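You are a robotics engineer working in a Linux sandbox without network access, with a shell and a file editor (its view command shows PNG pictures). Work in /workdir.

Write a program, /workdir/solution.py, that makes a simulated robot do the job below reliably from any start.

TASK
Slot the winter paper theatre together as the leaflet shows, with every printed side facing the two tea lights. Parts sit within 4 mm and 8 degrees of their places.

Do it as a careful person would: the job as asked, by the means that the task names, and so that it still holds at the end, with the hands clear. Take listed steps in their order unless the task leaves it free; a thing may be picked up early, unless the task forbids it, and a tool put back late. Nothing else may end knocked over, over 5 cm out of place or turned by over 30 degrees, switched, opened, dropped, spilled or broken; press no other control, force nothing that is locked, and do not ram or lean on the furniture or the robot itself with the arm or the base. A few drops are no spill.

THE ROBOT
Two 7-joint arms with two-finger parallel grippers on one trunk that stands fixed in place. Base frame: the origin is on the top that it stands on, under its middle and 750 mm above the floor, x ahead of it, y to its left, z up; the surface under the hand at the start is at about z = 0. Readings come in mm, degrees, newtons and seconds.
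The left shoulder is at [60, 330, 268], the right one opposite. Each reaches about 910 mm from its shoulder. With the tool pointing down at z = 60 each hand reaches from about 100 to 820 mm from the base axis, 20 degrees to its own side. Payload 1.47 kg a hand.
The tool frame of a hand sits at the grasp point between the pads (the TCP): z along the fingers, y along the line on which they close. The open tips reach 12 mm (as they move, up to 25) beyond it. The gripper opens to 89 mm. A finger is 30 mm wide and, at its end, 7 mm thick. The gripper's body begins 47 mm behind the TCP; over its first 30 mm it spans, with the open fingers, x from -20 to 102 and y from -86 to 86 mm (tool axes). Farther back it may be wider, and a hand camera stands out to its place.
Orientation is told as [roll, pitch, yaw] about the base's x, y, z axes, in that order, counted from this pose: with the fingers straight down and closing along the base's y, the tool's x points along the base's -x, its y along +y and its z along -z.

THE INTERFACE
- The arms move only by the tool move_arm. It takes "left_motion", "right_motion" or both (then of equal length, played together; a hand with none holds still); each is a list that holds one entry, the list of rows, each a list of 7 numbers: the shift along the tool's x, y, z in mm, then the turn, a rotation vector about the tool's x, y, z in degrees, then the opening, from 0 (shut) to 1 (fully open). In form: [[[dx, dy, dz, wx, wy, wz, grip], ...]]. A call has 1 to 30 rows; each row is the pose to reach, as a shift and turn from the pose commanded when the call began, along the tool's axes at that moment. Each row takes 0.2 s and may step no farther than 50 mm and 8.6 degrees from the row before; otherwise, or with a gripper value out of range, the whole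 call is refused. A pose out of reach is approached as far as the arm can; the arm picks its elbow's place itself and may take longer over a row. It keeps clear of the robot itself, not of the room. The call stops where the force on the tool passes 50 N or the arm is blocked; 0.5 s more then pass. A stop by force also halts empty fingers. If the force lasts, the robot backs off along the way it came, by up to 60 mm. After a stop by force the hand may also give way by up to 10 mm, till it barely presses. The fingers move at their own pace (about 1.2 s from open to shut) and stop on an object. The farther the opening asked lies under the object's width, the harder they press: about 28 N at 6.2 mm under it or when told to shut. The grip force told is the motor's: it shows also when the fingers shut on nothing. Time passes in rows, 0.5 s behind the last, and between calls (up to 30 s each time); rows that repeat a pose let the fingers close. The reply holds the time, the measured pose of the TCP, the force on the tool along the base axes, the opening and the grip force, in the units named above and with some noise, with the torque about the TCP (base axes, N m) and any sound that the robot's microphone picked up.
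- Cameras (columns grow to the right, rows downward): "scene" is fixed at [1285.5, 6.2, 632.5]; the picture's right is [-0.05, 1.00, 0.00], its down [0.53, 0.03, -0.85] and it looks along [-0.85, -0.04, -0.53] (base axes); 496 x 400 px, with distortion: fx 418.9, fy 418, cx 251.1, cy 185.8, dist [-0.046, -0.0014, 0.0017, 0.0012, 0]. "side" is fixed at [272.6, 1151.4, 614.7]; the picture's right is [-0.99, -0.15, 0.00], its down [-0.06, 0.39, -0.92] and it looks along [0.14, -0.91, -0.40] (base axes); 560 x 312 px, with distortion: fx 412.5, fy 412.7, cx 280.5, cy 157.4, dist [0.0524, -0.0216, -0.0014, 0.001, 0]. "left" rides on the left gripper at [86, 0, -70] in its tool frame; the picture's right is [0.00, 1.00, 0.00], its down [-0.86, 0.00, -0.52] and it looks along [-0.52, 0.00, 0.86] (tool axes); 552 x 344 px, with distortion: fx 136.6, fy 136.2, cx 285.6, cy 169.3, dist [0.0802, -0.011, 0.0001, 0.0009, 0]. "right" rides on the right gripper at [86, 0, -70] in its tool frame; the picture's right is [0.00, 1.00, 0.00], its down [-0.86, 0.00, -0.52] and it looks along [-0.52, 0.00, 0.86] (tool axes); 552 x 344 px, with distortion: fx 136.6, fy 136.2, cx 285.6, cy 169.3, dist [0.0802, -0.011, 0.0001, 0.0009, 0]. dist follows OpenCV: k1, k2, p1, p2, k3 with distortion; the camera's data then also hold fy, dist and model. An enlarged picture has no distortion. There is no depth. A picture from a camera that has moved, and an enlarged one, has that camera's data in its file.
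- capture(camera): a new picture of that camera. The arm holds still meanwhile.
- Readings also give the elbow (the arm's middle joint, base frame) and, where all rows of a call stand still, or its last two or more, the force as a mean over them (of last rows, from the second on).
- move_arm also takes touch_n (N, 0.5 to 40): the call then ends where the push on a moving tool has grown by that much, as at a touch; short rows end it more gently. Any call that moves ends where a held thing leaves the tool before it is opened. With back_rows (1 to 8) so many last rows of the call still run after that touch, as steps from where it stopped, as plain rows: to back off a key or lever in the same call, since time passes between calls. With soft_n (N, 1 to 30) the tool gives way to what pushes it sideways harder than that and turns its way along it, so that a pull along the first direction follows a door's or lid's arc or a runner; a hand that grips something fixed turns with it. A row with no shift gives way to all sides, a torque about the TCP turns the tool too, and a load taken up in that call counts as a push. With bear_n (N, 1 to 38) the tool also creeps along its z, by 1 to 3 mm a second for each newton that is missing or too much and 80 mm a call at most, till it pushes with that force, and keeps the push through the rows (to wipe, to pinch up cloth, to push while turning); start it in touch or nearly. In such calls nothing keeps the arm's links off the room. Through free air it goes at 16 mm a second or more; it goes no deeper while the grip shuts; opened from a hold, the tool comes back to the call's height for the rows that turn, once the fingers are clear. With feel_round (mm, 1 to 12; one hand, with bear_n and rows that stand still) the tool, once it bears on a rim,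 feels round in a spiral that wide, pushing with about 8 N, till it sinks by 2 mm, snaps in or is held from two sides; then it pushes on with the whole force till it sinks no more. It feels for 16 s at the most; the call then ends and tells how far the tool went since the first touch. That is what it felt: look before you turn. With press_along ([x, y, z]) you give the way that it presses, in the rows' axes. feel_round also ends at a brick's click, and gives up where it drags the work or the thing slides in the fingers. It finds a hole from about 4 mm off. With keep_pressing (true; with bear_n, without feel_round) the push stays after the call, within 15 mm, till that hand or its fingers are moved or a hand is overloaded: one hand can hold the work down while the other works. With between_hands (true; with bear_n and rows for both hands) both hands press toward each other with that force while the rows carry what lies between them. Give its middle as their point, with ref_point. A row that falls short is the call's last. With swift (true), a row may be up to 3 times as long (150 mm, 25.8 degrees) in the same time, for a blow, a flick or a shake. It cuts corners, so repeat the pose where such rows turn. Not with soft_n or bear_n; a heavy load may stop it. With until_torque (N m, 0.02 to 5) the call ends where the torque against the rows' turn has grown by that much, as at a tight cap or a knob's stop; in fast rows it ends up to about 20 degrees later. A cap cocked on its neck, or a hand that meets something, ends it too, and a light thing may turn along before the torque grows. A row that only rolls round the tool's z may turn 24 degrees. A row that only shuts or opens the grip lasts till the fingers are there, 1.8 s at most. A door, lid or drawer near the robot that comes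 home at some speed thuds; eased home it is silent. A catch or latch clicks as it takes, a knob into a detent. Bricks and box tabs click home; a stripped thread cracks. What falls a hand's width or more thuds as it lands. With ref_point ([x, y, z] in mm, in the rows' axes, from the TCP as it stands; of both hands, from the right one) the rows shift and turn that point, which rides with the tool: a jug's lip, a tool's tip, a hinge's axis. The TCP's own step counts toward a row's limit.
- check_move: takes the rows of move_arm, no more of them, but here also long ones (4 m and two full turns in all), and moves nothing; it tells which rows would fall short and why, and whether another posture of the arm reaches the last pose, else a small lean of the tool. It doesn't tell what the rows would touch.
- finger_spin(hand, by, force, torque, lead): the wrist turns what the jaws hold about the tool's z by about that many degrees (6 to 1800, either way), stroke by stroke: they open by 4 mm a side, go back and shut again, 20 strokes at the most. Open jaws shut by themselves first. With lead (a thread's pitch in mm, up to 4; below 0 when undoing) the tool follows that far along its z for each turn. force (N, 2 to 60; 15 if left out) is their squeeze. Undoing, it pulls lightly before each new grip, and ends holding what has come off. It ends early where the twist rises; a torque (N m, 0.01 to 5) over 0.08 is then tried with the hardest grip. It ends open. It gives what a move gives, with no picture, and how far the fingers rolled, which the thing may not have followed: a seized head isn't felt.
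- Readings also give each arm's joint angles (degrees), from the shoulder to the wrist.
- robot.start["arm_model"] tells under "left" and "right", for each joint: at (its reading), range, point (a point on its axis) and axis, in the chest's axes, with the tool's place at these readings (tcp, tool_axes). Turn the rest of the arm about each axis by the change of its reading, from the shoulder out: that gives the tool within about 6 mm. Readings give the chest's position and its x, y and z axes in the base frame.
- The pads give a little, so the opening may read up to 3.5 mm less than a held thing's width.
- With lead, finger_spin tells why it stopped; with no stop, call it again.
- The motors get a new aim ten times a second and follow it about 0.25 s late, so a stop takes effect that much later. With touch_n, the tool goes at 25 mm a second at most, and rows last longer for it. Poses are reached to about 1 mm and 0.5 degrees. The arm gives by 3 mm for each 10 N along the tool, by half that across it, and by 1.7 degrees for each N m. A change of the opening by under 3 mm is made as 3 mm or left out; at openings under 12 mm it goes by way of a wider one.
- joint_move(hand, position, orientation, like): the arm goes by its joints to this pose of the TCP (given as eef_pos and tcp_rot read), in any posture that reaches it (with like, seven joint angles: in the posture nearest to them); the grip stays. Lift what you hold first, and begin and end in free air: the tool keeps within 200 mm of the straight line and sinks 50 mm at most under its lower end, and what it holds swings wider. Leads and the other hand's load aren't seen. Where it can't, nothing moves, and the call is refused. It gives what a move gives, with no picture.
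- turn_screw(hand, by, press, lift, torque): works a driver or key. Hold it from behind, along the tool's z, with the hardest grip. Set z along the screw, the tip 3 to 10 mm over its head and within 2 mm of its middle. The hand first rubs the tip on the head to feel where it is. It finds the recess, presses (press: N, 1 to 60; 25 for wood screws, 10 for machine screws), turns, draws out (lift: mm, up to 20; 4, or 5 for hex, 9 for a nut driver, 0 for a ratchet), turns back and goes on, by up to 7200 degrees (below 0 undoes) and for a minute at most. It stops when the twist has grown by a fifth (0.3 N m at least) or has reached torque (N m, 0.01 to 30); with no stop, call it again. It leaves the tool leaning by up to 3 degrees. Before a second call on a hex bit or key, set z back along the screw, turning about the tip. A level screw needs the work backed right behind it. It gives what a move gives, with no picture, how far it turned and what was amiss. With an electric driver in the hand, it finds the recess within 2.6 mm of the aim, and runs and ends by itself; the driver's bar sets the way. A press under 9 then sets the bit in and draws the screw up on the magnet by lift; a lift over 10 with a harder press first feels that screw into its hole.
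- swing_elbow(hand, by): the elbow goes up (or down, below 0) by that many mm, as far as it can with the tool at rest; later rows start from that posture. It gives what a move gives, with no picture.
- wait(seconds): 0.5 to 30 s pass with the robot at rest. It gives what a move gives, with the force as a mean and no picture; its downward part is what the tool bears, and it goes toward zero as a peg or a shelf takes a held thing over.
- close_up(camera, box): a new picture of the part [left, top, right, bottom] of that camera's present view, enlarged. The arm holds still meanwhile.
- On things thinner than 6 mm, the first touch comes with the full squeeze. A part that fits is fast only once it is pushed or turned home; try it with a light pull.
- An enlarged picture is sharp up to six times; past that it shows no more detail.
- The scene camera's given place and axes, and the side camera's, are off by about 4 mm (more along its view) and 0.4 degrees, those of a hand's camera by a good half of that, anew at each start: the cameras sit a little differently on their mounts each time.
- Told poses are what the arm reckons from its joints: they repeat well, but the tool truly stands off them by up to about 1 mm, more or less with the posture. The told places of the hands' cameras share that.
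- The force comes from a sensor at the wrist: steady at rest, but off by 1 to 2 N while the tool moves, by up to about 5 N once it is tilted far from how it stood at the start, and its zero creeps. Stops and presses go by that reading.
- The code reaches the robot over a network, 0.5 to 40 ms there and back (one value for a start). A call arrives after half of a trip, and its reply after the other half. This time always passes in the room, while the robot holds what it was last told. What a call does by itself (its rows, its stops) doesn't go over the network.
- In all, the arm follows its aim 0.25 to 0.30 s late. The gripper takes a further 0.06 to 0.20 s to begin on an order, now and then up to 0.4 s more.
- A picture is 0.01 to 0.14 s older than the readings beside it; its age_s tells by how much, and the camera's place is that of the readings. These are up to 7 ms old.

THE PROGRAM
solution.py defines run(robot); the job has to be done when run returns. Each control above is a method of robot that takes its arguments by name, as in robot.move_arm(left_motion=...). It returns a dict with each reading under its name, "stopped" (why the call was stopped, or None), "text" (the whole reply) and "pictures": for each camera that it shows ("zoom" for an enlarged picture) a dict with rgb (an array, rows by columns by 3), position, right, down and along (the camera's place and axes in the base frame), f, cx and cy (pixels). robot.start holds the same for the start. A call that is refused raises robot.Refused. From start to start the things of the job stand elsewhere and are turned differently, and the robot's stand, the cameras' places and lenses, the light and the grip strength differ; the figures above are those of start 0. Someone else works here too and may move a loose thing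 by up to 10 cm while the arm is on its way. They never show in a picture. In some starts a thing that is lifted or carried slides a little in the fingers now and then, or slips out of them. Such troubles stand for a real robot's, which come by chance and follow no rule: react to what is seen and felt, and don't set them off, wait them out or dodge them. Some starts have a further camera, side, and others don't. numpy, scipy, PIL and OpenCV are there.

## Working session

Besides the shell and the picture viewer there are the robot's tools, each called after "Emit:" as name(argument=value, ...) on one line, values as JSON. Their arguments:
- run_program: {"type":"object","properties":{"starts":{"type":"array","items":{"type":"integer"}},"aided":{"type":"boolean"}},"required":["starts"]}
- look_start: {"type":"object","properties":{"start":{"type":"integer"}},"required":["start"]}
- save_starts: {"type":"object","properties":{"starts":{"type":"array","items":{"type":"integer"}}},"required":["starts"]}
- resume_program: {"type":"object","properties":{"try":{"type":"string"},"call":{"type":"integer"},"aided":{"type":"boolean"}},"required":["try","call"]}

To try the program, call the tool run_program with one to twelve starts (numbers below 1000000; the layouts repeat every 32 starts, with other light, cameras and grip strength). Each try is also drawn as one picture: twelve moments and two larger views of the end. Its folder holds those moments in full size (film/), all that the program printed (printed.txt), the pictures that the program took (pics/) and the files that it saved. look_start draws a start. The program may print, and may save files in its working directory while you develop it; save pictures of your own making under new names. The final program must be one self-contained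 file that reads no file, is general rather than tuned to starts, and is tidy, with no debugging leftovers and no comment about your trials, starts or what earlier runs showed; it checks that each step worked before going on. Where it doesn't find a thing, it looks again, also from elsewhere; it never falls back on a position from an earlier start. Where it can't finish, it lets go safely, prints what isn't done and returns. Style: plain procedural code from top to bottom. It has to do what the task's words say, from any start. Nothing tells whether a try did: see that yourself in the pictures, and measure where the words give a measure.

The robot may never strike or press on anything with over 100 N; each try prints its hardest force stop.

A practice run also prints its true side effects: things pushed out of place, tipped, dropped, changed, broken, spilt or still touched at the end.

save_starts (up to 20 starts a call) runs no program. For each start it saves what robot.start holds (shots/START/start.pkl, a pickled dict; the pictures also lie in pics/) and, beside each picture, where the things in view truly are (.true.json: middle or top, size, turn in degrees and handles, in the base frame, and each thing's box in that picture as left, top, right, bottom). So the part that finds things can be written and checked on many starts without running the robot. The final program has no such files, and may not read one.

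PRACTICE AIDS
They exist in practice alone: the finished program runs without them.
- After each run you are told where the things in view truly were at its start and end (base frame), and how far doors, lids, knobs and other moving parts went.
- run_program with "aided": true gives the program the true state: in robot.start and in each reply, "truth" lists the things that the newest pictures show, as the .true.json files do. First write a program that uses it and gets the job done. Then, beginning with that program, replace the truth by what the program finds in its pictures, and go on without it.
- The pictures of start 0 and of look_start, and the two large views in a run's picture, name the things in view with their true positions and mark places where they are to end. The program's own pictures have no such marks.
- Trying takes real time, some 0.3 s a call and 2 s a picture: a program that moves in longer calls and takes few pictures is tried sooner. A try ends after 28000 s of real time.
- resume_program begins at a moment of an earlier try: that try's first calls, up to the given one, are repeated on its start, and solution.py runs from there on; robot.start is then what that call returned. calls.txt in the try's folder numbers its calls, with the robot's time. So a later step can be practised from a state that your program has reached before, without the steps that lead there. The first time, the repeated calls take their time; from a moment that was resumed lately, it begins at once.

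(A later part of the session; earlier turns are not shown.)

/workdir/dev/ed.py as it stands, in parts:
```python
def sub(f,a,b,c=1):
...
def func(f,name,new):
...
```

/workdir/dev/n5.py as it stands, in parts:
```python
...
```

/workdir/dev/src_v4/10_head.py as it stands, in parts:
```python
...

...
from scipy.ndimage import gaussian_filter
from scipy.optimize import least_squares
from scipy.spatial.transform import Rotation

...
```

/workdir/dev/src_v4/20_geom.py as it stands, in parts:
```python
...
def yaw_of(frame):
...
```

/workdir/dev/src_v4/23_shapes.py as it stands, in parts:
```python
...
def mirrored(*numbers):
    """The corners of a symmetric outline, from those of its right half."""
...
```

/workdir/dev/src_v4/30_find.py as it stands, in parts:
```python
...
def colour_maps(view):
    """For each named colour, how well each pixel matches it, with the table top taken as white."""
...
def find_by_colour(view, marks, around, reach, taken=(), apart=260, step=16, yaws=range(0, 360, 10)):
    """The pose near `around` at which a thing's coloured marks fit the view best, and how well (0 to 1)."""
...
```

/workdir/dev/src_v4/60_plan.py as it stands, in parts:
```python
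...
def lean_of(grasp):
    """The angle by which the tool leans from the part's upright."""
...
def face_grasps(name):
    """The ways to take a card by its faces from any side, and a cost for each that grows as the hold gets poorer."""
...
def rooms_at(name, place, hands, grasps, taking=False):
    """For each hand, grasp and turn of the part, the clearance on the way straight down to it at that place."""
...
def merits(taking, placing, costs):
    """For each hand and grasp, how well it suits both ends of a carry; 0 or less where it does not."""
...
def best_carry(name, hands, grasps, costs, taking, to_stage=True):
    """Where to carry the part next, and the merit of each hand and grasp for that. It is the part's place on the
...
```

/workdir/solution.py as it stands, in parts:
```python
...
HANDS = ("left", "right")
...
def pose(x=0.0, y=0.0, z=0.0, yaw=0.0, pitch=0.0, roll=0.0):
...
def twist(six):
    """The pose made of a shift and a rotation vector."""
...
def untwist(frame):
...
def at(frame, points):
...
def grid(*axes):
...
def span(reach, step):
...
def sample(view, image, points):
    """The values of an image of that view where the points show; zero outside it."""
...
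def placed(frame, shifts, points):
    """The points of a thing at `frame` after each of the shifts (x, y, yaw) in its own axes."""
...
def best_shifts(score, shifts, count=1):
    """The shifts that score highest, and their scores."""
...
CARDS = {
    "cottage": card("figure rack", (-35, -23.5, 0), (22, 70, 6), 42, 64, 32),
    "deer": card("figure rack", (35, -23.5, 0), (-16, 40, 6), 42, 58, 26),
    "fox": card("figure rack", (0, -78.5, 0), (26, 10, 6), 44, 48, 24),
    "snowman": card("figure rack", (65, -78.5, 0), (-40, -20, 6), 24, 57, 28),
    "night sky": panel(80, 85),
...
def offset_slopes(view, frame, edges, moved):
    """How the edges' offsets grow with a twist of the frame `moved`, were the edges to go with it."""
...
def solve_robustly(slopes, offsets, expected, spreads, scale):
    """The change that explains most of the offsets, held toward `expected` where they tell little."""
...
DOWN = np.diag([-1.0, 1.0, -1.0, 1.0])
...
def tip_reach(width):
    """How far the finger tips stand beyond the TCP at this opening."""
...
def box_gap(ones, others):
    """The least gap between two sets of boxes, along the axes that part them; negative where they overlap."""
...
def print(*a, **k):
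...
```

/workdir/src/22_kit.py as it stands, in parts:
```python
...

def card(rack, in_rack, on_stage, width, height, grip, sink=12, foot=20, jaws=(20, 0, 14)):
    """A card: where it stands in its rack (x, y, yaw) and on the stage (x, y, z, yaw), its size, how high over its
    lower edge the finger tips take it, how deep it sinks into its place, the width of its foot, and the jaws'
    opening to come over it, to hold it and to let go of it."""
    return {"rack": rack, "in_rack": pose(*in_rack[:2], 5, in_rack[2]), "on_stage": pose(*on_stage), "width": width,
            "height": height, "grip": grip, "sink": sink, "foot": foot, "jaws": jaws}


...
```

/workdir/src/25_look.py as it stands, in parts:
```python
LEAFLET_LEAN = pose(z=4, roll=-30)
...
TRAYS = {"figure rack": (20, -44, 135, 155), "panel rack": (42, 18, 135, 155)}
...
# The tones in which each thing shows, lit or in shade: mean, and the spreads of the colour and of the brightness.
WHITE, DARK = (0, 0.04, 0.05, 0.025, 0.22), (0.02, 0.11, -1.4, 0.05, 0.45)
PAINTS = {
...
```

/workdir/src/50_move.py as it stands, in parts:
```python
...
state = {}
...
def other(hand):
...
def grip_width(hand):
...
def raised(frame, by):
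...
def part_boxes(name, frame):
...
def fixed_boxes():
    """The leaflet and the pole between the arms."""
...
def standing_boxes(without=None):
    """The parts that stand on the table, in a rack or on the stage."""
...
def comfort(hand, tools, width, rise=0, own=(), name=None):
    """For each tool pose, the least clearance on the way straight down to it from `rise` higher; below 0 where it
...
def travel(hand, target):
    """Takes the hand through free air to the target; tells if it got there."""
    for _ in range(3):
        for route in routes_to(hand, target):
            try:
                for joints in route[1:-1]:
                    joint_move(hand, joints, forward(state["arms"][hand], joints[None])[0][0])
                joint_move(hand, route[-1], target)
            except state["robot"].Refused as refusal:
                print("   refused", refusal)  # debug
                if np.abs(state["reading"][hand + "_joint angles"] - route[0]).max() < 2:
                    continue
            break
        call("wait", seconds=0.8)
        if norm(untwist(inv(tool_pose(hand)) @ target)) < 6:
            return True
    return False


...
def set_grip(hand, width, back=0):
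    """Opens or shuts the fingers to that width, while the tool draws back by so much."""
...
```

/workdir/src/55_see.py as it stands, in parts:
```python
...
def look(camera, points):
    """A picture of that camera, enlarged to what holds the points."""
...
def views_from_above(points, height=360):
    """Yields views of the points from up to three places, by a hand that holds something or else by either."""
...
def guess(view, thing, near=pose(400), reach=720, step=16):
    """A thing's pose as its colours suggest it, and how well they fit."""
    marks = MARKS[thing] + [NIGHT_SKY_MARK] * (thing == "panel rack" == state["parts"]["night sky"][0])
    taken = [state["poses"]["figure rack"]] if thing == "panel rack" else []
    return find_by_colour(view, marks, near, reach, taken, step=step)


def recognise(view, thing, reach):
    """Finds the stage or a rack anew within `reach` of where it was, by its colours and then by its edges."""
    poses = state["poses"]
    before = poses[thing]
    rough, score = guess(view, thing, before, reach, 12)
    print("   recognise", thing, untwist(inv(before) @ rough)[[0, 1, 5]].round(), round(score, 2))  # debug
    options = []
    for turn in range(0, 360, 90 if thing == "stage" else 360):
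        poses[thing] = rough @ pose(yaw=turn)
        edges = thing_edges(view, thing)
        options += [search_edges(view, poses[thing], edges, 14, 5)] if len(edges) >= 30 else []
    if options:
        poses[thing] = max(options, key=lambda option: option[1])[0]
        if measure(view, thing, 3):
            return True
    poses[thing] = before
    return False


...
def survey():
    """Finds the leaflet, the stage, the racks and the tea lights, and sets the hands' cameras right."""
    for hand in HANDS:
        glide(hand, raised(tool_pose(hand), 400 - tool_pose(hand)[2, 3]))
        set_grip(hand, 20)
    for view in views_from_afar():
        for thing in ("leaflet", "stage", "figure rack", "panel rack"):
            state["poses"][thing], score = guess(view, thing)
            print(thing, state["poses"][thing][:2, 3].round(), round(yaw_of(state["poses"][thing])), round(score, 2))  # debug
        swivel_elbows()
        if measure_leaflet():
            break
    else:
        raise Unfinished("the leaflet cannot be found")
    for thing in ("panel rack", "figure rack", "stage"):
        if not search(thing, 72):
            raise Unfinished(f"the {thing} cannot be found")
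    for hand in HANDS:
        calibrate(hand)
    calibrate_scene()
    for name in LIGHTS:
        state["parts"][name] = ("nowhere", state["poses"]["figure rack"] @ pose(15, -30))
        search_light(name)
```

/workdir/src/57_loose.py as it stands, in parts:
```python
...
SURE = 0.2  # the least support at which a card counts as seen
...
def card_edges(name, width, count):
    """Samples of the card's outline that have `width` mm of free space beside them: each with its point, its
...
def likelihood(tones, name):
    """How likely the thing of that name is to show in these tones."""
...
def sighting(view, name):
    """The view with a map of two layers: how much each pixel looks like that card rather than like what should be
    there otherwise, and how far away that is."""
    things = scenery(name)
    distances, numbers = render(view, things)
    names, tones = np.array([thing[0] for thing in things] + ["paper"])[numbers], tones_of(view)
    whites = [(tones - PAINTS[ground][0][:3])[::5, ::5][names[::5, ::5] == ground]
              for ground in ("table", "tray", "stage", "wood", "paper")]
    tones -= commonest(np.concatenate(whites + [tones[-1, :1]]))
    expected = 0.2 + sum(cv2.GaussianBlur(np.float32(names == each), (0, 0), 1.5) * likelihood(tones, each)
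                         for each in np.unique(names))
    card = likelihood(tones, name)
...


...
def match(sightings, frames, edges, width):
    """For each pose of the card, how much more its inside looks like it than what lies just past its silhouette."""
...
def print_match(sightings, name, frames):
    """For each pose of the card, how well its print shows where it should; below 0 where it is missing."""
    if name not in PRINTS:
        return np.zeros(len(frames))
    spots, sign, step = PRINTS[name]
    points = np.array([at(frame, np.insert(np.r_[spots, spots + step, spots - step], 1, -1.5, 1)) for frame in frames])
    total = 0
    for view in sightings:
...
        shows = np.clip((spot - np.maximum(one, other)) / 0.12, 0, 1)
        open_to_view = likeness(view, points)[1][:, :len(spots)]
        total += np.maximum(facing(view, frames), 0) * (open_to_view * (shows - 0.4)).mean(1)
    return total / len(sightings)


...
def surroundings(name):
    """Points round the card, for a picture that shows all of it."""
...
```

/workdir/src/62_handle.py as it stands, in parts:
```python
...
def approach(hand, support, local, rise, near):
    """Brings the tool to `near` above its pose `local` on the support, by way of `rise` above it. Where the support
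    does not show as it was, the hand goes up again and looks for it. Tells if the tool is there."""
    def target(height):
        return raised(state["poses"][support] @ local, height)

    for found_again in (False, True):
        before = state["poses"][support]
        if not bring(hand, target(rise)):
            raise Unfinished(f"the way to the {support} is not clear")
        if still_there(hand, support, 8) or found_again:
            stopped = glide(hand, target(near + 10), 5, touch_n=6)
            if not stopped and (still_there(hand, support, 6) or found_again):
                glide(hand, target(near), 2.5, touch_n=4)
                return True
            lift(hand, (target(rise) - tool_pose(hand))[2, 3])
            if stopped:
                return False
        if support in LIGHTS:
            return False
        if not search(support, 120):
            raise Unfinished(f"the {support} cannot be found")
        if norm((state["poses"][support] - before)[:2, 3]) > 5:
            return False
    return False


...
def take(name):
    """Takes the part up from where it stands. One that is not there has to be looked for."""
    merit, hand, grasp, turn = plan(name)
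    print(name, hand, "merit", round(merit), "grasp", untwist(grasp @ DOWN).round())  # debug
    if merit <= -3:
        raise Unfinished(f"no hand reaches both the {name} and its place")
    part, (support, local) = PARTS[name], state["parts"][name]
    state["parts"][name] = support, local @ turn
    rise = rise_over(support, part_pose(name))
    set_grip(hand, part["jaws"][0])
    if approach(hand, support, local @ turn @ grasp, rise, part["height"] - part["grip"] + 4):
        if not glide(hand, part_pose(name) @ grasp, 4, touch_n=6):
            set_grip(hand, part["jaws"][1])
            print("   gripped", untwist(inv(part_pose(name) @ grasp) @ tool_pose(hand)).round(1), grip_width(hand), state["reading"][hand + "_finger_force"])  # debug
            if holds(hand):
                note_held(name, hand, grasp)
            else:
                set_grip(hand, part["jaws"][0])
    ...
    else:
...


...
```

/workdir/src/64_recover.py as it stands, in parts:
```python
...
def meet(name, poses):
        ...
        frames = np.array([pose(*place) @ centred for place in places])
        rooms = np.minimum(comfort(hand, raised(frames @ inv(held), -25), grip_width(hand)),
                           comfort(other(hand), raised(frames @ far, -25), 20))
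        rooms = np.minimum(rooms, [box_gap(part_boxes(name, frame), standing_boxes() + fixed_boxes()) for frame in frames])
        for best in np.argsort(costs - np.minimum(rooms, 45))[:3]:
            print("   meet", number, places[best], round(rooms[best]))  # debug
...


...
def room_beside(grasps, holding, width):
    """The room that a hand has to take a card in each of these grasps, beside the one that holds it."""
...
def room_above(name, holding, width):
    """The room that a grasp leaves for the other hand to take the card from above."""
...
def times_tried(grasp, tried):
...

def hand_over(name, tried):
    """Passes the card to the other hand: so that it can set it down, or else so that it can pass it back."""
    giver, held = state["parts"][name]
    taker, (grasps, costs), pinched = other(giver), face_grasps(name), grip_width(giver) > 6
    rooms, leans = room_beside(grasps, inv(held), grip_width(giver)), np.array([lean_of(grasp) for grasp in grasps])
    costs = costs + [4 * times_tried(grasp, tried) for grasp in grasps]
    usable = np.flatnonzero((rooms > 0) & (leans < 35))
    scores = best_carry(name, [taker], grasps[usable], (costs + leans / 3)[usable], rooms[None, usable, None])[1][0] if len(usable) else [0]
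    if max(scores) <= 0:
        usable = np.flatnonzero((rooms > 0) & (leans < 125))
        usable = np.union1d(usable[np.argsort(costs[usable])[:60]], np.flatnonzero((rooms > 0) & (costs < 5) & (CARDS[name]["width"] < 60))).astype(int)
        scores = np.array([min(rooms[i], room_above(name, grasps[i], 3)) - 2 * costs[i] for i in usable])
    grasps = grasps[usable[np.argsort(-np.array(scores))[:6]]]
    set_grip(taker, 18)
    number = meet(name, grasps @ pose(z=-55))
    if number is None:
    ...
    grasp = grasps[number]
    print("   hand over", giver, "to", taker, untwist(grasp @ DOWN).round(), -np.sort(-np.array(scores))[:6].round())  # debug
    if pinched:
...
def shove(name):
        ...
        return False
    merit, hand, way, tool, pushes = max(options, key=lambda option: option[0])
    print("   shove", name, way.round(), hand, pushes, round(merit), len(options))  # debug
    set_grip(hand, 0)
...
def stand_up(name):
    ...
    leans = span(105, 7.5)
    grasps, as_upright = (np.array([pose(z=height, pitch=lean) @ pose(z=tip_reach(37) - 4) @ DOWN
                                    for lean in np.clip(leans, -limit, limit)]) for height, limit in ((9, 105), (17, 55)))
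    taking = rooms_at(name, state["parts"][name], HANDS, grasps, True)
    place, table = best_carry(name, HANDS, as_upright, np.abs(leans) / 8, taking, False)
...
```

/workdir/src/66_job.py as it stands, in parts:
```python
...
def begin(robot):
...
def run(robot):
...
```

```bash
cd /workdir && cp -r src dev/src_v5 && for f in src/*.py; do grep -v '# debug$' $f | awk -v f=$f 'length>120{print f": "length": "$0}'; done; python -m pyflakes --version; python -m pylint --version; grep -n "# debug" src/*.py | wc -l; grep -n "#" src/*.py | grep -v "# debug$" | cut -c1-170
```

```text
src/23_shapes.py: 121: COMB = mirrored(1.7, 8, 1.7, 3, 4, 0, 26, 0, 28.3, 3, 28.3, 8, 31.7, 8, 31.7, 3, 34, 0, 56, 0, 58.3, 3, 58.3, 8, 61.7, 8,
src/23_shapes.py: 121:     "cottage": [polygon(*TAB, 17, 12, 17, 42, 21, 42, 13, 51, 13, 62, 7, 62, 7, 57.5, 0, 64, -21, 42, -17, 42, -17, 12)],
src/23_shapes.py: 121:         42, 14, 47, 21, 48, 28, 47, 35, 43, 41, 37, 45, 29, 46.5, 34, 40, 35.5, 33, 31, 23.5, 26, 20.5, 20, 19.5, 13, 21,
src/23_shapes.py: 130: BLOCKS = {"moon crest": ((-73, 73, 14), (-55, 10, 26), (13, 48, 47)), "star crest": ((-73, 73, 14), (-45, 45, 22), (-16, 16, 45))}
src/23_shapes.py: 130:     "night sky": [(side * x, z, -side * angle, 12) for side in (-1, 1) for x, z, angle in ((75.6, 120.1, 20), (78.1, 119.7, 30))],
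src/23_shapes.py: 128:     "curtain": [(x, 48, 0, 18.6) for x in (-65.7, 65.7)] + [(0, 103.7, 90, 16.6)] + [(x, 10.2, 90, 20.5) for x in (-34, 0, 34)],
src/25_look.py: 140:     **dict.fromkeys(LIGHTS, [(0, 0, 0.1, 0.02, 0.18), (0, 0, 0.1, 0.02, 0.18), (0.05, 0, -0.45, 0.03, 0.2), (0.05, -0.3, 0.05, 0.05, 0.2)]),
src/55_see.py: 121:     for view in views_from_above(at(poses["leaflet"] @ LEAFLET_LEAN, grid(span(240, 120), [-30], [-20, 150, 310])), 400):
src/55_see.py: 122:                 offsets.append((left_over + offset_slopes(view, known, edges, known) @ untwist(inv(known) @ frame))[seen])
src/55_see.py: 125:         correction = correction @ twist(solve_robustly(np.concatenate(slopes), np.concatenate(offsets), -untwist(correction),
src/57_loose.py: 125:     cells = np.ravel_multi_index(np.int32((tones + [1.2, 1.2, 0]) * [50, 50, 10]).transpose(2, 0, 1), (120, 120, 60), "clip")
src/57_loose.py: 123:     card, rest = (gaussian_filter(np.bincount(cells[mask], minlength=864000).reshape(120, 120, 60) / (mask.sum() + 1), 1.2)
src/57_loose.py: 125:         found.append({**each, "map": np.dstack([cv2.GaussianBlur(each["map"][..., 0], (0, 0), sigma), each["map"][..., 1]])})
src/57_loose.py: 125:         steps = random.normal(size=(len(frames) * count, 6)) * random.uniform(0.2, 1, (len(frames) * count, 1)) * size @ free
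src/57_loose.py: 122:     frames[:, :3, 3] = anchors - (frames[:, :3, :3] @ random.choice(card_edges(name, 8, 60)[2], count)[..., None])[..., 0]
src/60_plan.py: 121:                 legs = np.minimum(legs, merits(rooms_at(name, rest, HANDS, usual, True), placing, usual_costs).max() / 2)
src/62_handle.py: 125:     return any(match([sighting(look(camera, surroundings(name)), name)], frames, card_edges(name, 2.5, 150), 2.5).max() > 0.1
src/64_recover.py: 123:     to_trays = [norm(places[:, :2] - at(state["poses"][rack], [*tray[:2], 0])[:2], axis=1) for rack, tray in TRAYS.items()]
src/64_recover.py: 127:     costs = (places[:, 2] + norm(places[:, 3:], axis=1) + np.maximum(np.min(to_trays, 0), 70) - np.minimum(to_stage, 200)) / 10
src/64_recover.py: 123:         rooms = np.minimum(rooms, [box_gap(part_boxes(name, frame), standing_boxes() + fixed_boxes()) for frame in frames])
src/64_recover.py: 126:     poses = [turn @ pose(roll=side) @ pose(yaw=roll) @ pose(-60, 0, -110) for side in (-90, 90) for roll in (0, 180, 90, -90)]
src/64_recover.py: 140:     scores = best_carry(name, [taker], grasps[usable], (costs + leans / 3)[usable], rooms[None, usable, None])[1][0] if len(usable) else [0]
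src/64_recover.py: 152:         usable = np.union1d(usable[np.argsort(costs[usable])[:60]], np.flatnonzero((rooms > 0) & (costs < 5) & (CARDS[name]["width"] < 60))).astype(int)
src/64_recover.py: 124:             lowest = at(square, grid([10 * np.sign(square[1, 0] * square[1, 2])], [1.5 - width / 2, width / 2 - 1.5], [24]))
src/64_recover.py: 122:                                     for lean in np.clip(leans, -limit, limit)]) for height, limit in ((9, 105), (17, 55)))
src/66_job.py: 122:     """Looks whether a crest leans, in its notches or with the whole theatre. If so, the jaws shut on it and centre it."""
49
src/20_geom.py:3:# ---------------------------------------------------------------- poses and pictures
src/22_kit.py:3:# ---------------------------------------------------------------- the kit
src/22_kit.py:17:# All parts, in the order of the leaflet.
src/22_kit.py:40:PLAY = 5  # how far a panel's top can lean either way in its slot
src/23_shapes.py:18:# Each card's outline as corners (x, z), anticlockwise from the front, and then its window, clockwise.
src/23_shapes.py:45:# Rectangles that together cover a crest more closely than one does: from x, to x, height.
src/23_shapes.py:48:# Where a card that lies flat can be pinched edge to edge: the middle of the pads (x, z), the angle of the line on
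src/23_shapes.py:49:# which they close, and the width between them.
src/25_look.py:4:# The wooden plates of the racks, in which the cards stand: middle (x, y) and half sizes.
src/25_look.py:6:# The trays that carry them: middle (x, y) and half sizes.
src/25_look.py:9:# Colours as log(red / green), log(blue / green) and log(green), each less that of the table top: mean and spread.
src/25_look.py:19:# Where each thing shows a colour, in its own frame: (colour, weight, points). A weight below 0 forbids the colour.
src/25_look.py:42:# The tones in which each thing shows, lit or in shade: mean, and the spreads of the colour and of the brightness.
src/25_look.py:67:# Where the outline hardly tells the front from the back, the print does: its spots (x, z), whether they are brighter
src/25_look.py:68:# (1) or darker (-1) than the card, and a step (x, z) that leads from a spot to plain card on either side.
src/30_find.py:3:# ---------------------------------------------------------------- finding things roughly, by colour
src/32_fit.py:3:# ---------------------------------------------------------------- measuring things exactly, by their edges
src/40_arm.py:3:# ---------------------------------------------------------------- the arm and what it may touch
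src/40_arm.py:6:# The shifts and turns that shut jaws leave open: they centre a part between them and turn it flat to their pads.
src/50_move.py:3:# ---------------------------------------------------------------- what is known of the table, and moving over it
src/50_move.py:5:# Filled by run(): the robot and its last reading, the arms and cameras, the opening asked of each hand, the pose of
src/50_move.py:6:# each loose thing, and for each part what it stands on or which hand holds it, with its pose there. A part that lies
src/50_move.py:7:# about stands on itself, and one that has to be looked for is "nowhere".
src/55_see.py:3:# ---------------------------------------------------------------- looking
src/55_see.py:82:# ---------------------------------------------------------------- the stage, the racks and the leaflet
src/55_see.py:242:# ---------------------------------------------------------------- the tea lights
src/57_loose.py:3:# ---------------------------------------------------------------- finding a card that lies or hangs anyhow
src/57_loose.py:5:SURE = 0.2  # the least support at which a card counts as seen
src/57_loose.py:6:SEARCHES = ((0, 130), (60, 200), (30, 320))  # from which side a search begins, and how far it reaches
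src/58_light.py:3:# ---------------------------------------------------------------- finding a tea light that stands or lies anyhow
src/60_plan.py:3:# ---------------------------------------------------------------- choosing how to hold a part
src/62_handle.py:3:# ---------------------------------------------------------------- taking a part and setting it down
src/64_recover.py:3:# ---------------------------------------------------------------- a card that has slid in the fingers or fallen
src/65_stage.py:3:# ---------------------------------------------------------------- making room round the stage
src/66_job.py:3:# ---------------------------------------------------------------- the job
python3.13: No module named pyflakes
python3.13: No module named pylint
```

```bash
cd /workdir && python - <<'E'
exec(open('dev/ed.py').read())
f='src/23_shapes.py'
sub(f,'''COMB = mirrored(1.7, 8, 1.7, 3, 4, 0, 26, 0, 28.3, 3, 28.3, 8, 31.7, 8, 31.7, 3, 34, 0, 56, 0, 58.3, 3, 58.3, 8, 61.7, 8,
                61.7, 3,''','''COMB = mirrored(1.7, 8, 1.7, 3, 4, 0, 26, 0, 28.3, 3, 28.3, 8, 31.7, 8, 31.7, 3, 34, 0, 56, 0, 58.3, 3, 58.3, 8,
                61.7, 8, 61.7, 3,''')
sub(f,'''7, 57.5, 0, 64, -21, 42, -17, 42, -17, 12)],''','''7, 57.5, 0, 64, -21, 42,
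                        -17, 42, -17, 12)],''')
sub(f,'''20, 19.5, 13, 21,
        18, 14,''','''20, 19.5,
        13, 21, 18, 14,''')
sub(f,'''(13, 48, 47)), "star crest"''','''(13, 48, 47)),
          "star crest"''')
sub(f,'''[(side * x, z, -side * angle, 12) for side in (-1, 1) for x''','''[(side * x, z, -side * angle, 12)
                  for side in (-1, 1) for x''')
sub(f,'''[(x, 48, 0, 18.6) for x in (-65.7, 65.7)] + [(0, 103.7, 90, 16.6)] + [(x''','''[(-65.7, 48, 0, 18.6), (65.7, 48, 0, 18.6), (0, 103.7, 90, 16.6)]
               + [(x''')
f='src/25_look.py'
sub(f,'''[(0, 0, 0.1, 0.02, 0.18), (0, 0, 0.1, 0.02, 0.18), (0.05, 0, -0.45, 0.03, 0.2), (0.05, -0.3, 0.05, 0.05, 0.2)]),''','''[WAX, WAX, (0.05, 0, -0.45, 0.03, 0.2), (0.05, -0.3, 0.05, 0.05, 0.2)]),''')
sub(f,'''WHITE, DARK = (0, 0.04, 0.05, 0.025, 0.22), (0.02, 0.11, -1.4, 0.05, 0.45)''','''WHITE, DARK, WAX = (0, 0.04, 0.05, 0.025, 0.22), (0.02, 0.11, -1.4, 0.05, 0.45), (0, 0, 0.1, 0.02, 0.18)''')
f='src/30_find.py'
func(f,'find_by_colour','''def find_by_colour(view, marks, near, reach, taken=(), apart=260, step=16, yaws=range(0, 360, 10)):
    """The pose within `reach` of `near`, and `apart` from the poses already taken, at which a thing's coloured marks
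    fit the view best, and how well (0 to 1)."""
    maps = colour_maps(view)

    def score(shifts):
        shares = [sample(view, maps[colour], placed(near, shifts, points)).mean(1) for colour, _, points in marks]
        return np.prod([(share if mark[1] > 0 else 1 - share) ** abs(mark[1]) for share, mark in zip(shares, marks)], 0)

    shifts = grid(span(reach, step), span(reach, step), yaws)
    for frame in taken:
        shifts = shifts[norm(shifts[:, :2] - (inv(near) @ frame)[:2, 3], axis=1) > apart]
    shifts, _ = best_shifts(score, shifts, 30)
    for size, count in ((step / 2, 10), (step / 4, 5), (step / 8, 1)):
        nearby = grid(span(2, 1), span(2, 1), span(1, 0.5) * (len(yaws) > 1)) * size
        shifts, scores = best_shifts(score, np.unique((shifts[:, None] + nearby).reshape(-1, 3), axis=0), count)
    return near @ pose(*shifts[0, :2], 0, shifts[0, 2]), scores[0]
''')
f='src/55_see.py'
sub(f,'''    for view in views_from_above(at(poses["leaflet"] @ LEAFLET_LEAN, grid(span(240, 120), [-30], [-20, 150, 310])), 400):''','''    sheet = at(poses["leaflet"] @ LEAFLET_LEAN, grid(span(240, 120), [-30], [-20, 150, 310]))
    for view in views_from_above(sheet, 400):''')
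sub(f,'''                offsets.append((left_over + offset_slopes(view, known, edges, known) @ untwist(inv(known) @ frame))[seen])
''','''                shifted = offset_slopes(view, known, edges, known) @ untwist(inv(known) @ frame)
                offsets.append((shifted + left_over)[seen])
''')
sub(f,'''        correction = correction @ twist(solve_robustly(np.concatenate(slopes), np.concatenate(offsets), -untwist(correction),
                                                       [1, 1, 2.5, 0.1, 0.1, 0.1], 1 + reach / 3))
''','''        change = solve_robustly(np.concatenate(slopes), np.concatenate(offsets), -untwist(correction),
                                [1, 1, 2.5, 0.1, 0.1, 0.1], 1 + reach / 3)
        correction = correction @ twist(change)
''')
f='src/57_loose.py'
sub(f,'''    cells = np.ravel_multi_index(np.int32((tones + [1.2, 1.2, 0]) * [50, 50, 10]).transpose(2, 0, 1), (120, 120, 60), "clip")
    card, rest = (gaussian_filter(np.bincount(cells[mask], minlength=864000).reshape(120, 120, 60) / (mask.sum() + 1), 1.2)
                  .ravel()[cells] for mask in (inside, outside))
    return {**view, "tones": tones, "map": np.float32(np.dstack([card / (card + rest + 1e-6), distances]))}
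''','''    bins = (120, 120, 60)
    cells = np.ravel_multi_index(np.int32((tones + [1.2, 1.2, 0]) * [50, 50, 10]).transpose(2, 0, 1), bins, "clip")
    shares = [np.bincount(cells[mask], minlength=np.prod(bins)) / (mask.sum() + 1) for mask in (inside, outside)]
    own, rest = (gaussian_filter(share.reshape(bins), 1.2).ravel()[cells] for share in shares)
    return {**view, "tones": tones, "map": np.float32(np.dstack([own / (own + rest + 1e-6), distances]))}
''')
sub(f,'''    card = likelihood(tones, name)
    return {**view, "tones": tones, "map": np.float32(np.dstack([card / (card + expected), distances]))}''','''    own = likelihood(tones, name)
    return {**view, "tones": tones, "map": np.float32(np.dstack([own / (own + expected), distances]))}''')
sub(f,'''        found.append({**each, "map": np.dstack([cv2.GaussianBlur(each["map"][..., 0], (0, 0), sigma), each["map"][..., 1]])})
''','''        values = cv2.GaussianBlur(each["map"][..., 0], (0, 0), sigma)
        found.append({**each, "map": np.dstack([values, each["map"][..., 1]])})
''')
sub(f,'''        steps = random.normal(size=(len(frames) * count, 6)) * random.uniform(0.2, 1, (len(frames) * count, 1)) * size @ free
''','''        steps = random.normal(size=(len(frames) * count, 6))
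        steps = size * random.uniform(0.2, 1, (len(steps), 1)) * steps @ free
''')
sub(f,'''    frames[:, :3, 3] = anchors - (frames[:, :3, :3] @ random.choice(card_edges(name, 8, 60)[2], count)[..., None])[..., 0]
''','''    anchored = random.choice(card_edges(name, 8, 60)[2], count)
    frames[:, :3, 3] = anchors - (frames[:, :3, :3] @ anchored[..., None])[..., 0]
''')
sub(f,'''        spot, one, other = np.split(sign * sample(view, view["tones"], points)[..., 2], 3, 1)
        shows = np.clip((spot - np.maximum(one, other)) / 0.12, 0, 1)''','''        spot, *beside = np.split(sign * sample(view, view["tones"], points)[..., 2], 3, 1)
        shows = np.clip((spot - np.maximum(*beside)) / 0.12, 0, 1)''')
f='src/60_plan.py'
sub(f,'''                legs = np.minimum(legs, merits(rooms_at(name, rest, HANDS, usual, True), placing, usual_costs).max() / 2)
''','''                onward = merits(rooms_at(name, rest, HANDS, usual, True), placing, usual_costs)
                legs = np.minimum(legs, onward.max() / 2)
''')
f='src/62_handle.py'
sub(f,'''    return any(match([sighting(look(camera, surroundings(name)), name)], frames, card_edges(name, 2.5, 150), 2.5).max() > 0.1
               for camera in (hand, "scene"))''','''    sightings = (sighting(look(camera, surroundings(name)), name) for camera in (hand, "scene"))
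    return any(match([each], frames, card_edges(name, 2.5, 150), 2.5).max() > SURE / 2 for each in sightings)''')
sub(f,'''Where the support
    does not show as it was, the hand goes up again and looks for it. Tells if the tool is there."""''','''Where the stage
    or a rack does not show as it was, the hand goes up again and looks for it. Tells if the tool is there."""''')
f='src/64_recover.py'
sub(f,'''    to_trays = [norm(places[:, :2] - at(state["poses"][rack], [*tray[:2], 0])[:2], axis=1) for rack, tray in TRAYS.items()]
    to_stage = norm(places[:, :2] - state["poses"]["stage"][:2, 3], axis=1)
    costs = (places[:, 2] + norm(places[:, 3:], axis=1) + np.maximum(np.min(to_trays, 0), 70) - np.minimum(to_stage, 200)) / 10
''','''    trays = np.array([at(state["poses"][rack], [*tray[:2], 0]) for rack, tray in TRAYS.items()])
    to_tray = norm(places[:, None, :2] - trays[:, :2], axis=2).min(1)
    to_stage = norm(places[:, :2] - state["poses"]["stage"][:2, 3], axis=1)
    costs = (places[:, 2] + norm(places[:, 3:], axis=1) + np.maximum(to_tray, 70) - np.minimum(to_stage, 200)) / 10
''')
sub(f,'''        rooms = np.minimum(comfort(hand, raised(frames @ inv(held), -25), grip_width(hand)),
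                           comfort(other(hand), raised(frames @ far, -25), 20))
        rooms = np.minimum(rooms, [box_gap(part_boxes(name, frame), standing_boxes() + fixed_boxes()) for frame in frames])
''','''        rooms = np.min([comfort(hand, raised(frames @ inv(held), -25), grip_width(hand)),
                        comfort(other(hand), raised(frames @ far, -25), 20),
                        [box_gap(part_boxes(name, frame), standing_boxes() + fixed_boxes()) for frame in frames]], 0)
''')
sub(f,'''pose(-60, 0, -110) for side in (-90, 90) for roll''','''pose(-60, 0, -110)
             for side in (-90, 90) for roll''')
sub(f,'''def hand_over(name, tried):
    """Passes the card to the other hand: so that it can set it down, or else so that it can pass it back."""
    giver, held = state["parts"][name]
    taker, (grasps, costs), pinched = other(giver), face_grasps(name), grip_width(giver) > 6
    rooms, leans = room_beside(grasps, inv(held), grip_width(giver)), np.array([lean_of(grasp) for grasp in grasps])
    costs = costs + [4 * times_tried(grasp, tried) for grasp in grasps]
    usable = np.flatnonzero((rooms > 0) & (leans < 35))
    scores = best_carry(name, [taker], grasps[usable], (costs + leans / 3)[usable], rooms[None, usable, None])[1][0] if len(usable) else [0]
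    if max(scores) <= 0:
        usable = np.flatnonzero((rooms > 0) & (leans < 125))
        usable = np.union1d(usable[np.argsort(costs[usable])[:60]], np.flatnonzero((rooms > 0) & (costs < 5) & (CARDS[name]["width"] < 60))).astype(int)
        scores = np.array([min(rooms[i], room_above(name, grasps[i], 3)) - 2 * costs[i] for i in usable])
    grasps = grasps[usable[np.argsort(-np.array(scores))[:6]]]
    set_grip(taker, 18)
''','''def taking_grasps(name, tried):
    """The best grasps for the other hand to take the held card in: so that it can set it down, or else so that it
    can pass it back."""
    giver, held = state["parts"][name]
    grasps, costs = face_grasps(name)
    rooms, leans = room_beside(grasps, inv(held), grip_width(giver)), np.array([lean_of(grasp) for grasp in grasps])
    costs = costs + [4 * times_tried(grasp, tried) for grasp in grasps]
    usable = (rooms > 0) & (leans < 35)
    if usable.any():
        taking = rooms[None, usable, None]
        _, (scores,) = best_carry(name, [other(giver)], grasps[usable], (costs + leans / 3)[usable], taking)
        if scores.max() > 0:
            return grasps[usable][np.argsort(-scores)[:6]]
    usable = (rooms > 0) & (leans < 125)
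    usable[np.flatnonzero(usable)[np.argsort(costs[usable])[60:]]] = False
    usable |= (rooms > 0) & (costs < 5) & (CARDS[name]["width"] < 60)
    scores = np.minimum(rooms[usable], [room_above(name, grasp, 3) for grasp in grasps[usable]]) - 2 * costs[usable]
    return grasps[usable][np.argsort(-scores)[:6]]


def hand_over(name, tried):
    """Passes the card to the other hand, and looks how it lies in the hand that has it in the end."""
    giver, grasps = state["parts"][name][0], taking_grasps(name, tried)
    taker, pinched = other(giver), grip_width(giver) > 6
    set_grip(taker, 18)
''')
sub(f,'''untwist(grasp @ DOWN).round(), -np.sort(-np.array(scores))[:6].round())  # debug''','''untwist(grasp @ DOWN).round())  # debug''')
sub(f,'''            lowest = at(square, grid([10 * np.sign(square[1, 0] * square[1, 2])], [1.5 - width / 2, width / 2 - 1.5], [24]))
''','''            low_side = 10 * np.sign(square[1, 0] * square[1, 2])
            lowest = at(square, grid([low_side], [1.5 - width / 2, width / 2 - 1.5], [24]))
''')
sub(f,'''    grasps, as_upright = (np.array([pose(z=height, pitch=lean) @ pose(z=tip_reach(37) - 4) @ DOWN
                                    for lean in np.clip(leans, -limit, limit)]) for height, limit in ((9, 105), (17, 55)))
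''','''    tool = pose(z=tip_reach(37) - 4) @ DOWN
    grasps = np.array([pose(z=9, pitch=lean) @ tool for lean in leans])
    as_upright = np.array([pose(z=17, pitch=lean) @ tool for lean in np.clip(leans, -55, 55)])
''')
sub(f,'''# ---------------------------------------------------------------- a card that has slid''','''# ---------------------------------------------------------------- a part that has slid''')
f='src/66_job.py'
sub(f,'''"""Looks whether a crest leans, in its notches or with the whole theatre. If so, the jaws shut on it and centre it."""''','''"""Looks whether a crest leans, in its notches or with the whole theatre; if so, the jaws centre it."""''')
sub('src/50_move.py','Filled by run():','Filled by begin():')
E
for f in src/*.py; do grep -v '# debug$' $f | awk -v f=$f 'length>120{print f": "length": "$0}'; done
./build.sh final; python - <<'E'
import ast,builtins,collections
src=open('/workdir/solution.py').read(); T=ast.parse(src)
top={n.name for n in T.body if isinstance(n,(ast.FunctionDef,ast.ClassDef))}
glob_=set(top)
for n in T.body:
    if isinstance(n,ast.Assign): glob_|={x.id for t in n.targets for x in ast.walk(t) if isinstance(x,ast.Name)}
    if isinstance(n,(ast.Import,ast.ImportFrom)): glob_|={(a.asname or a.name) for a in n.names}
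loads=collections.Counter(x.id for x in ast.walk(T) if isinstance(x,ast.Name) and isinstance(x.ctx,ast.Load))
print('unused globals',[g for g in glob_ if not loads[g]])
for fn in [n for n in T.body if isinstance(n,ast.FunctionDef)]:
    st={x.id for x in ast.walk(fn) if isinstance(x,ast.Name) and isinstance(x.ctx,ast.Store)}|{x.arg for x in ast.walk(fn) if isinstance(x,ast.arg)}|{x.name for x in ast.walk(fn) if isinstance(x,(ast.FunctionDef,ast.ExceptHandler)) and x is not fn and x.name}
    ld={x.id for x in ast.walk(fn) if isinstance(x,ast.Name) and isinstance(x.ctx,ast.Load)}
    a,b,c=st-ld-{'_'},st&(glob_|set(dir(builtins))),ld-st-glob_-set(dir(builtins))
    if a or b or c: print(fn.name,'unused',a or '','shadows',b or '','undefined',c or '')
E
```

```text
2130 solution.py
unused globals ['run', 'least_squares']
travel unused {'refusal'} shadows  undefined 
thing_edges unused  shadows {'card'} undefined 
recognise unused {'score'} shadows  undefined 
survey unused {'score'} shadows  undefined 
resting_places unused  shadows {'card'} undefined 
shove unused {'merit'} shadows  undefined 
begin unused  shadows {'card'} undefined 
```

```bash
cd /workdir && python - <<'E'
exec(open('dev/ed.py').read())
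sub('src/10_head.py','from scipy.optimize import least_squares\n','')
sub('src/50_move.py','''Refused as refusal:
                print("   refused", refusal)  # debug''','''Refused:
                print("   refused")  # debug''')
sub('src/55_see.py','rough, score = guess(','rough, _ = guess(')
sub('src/55_see.py','.round(), round(score, 2))  # debug\n    options = []','.round(), round(_, 2))  # debug\n    options = []')
sub('src/55_see.py','state["poses"][thing], score = guess(view, thing)','state["poses"][thing], _ = guess(view, thing)')
sub('src/55_see.py','round(yaw_of(state["poses"][thing])), round(score, 2))','round(yaw_of(state["poses"][thing])), round(_, 2))')
sub('src/64_recover.py','merit, hand, way, tool, pushes = max(','_, hand, way, tool, pushes = max(')
sub('src/64_recover.py','hand, pushes, round(merit)','hand, pushes, round(_)')
import re
s=open('src/22_kit.py').read()
s=s.replace('def card(rack','def cutout(rack').replace(' card("',' cutout("')
s=s.replace('''    return {"rack": rack''','''    return {"rack": rack''')
open('src/22_kit.py','w').write(s)
E
sed -n 1,42p src/22_kit.py | awk 'length>120'; grep -n "card(" src/22_kit.py; ./build.sh && python dev/n5.py | tail -3
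```

```text
2259 solution.py
/s0282_fallen_ [-1.  1.  1.] tilt 90 s 0.87 1s
/s0294_fallen_ [-4. -1. -0.] tilt 103 s 0.78 1s
/s0308_fallen_ [-2.  1.  1.] tilt 91 s 0.67 3s
```

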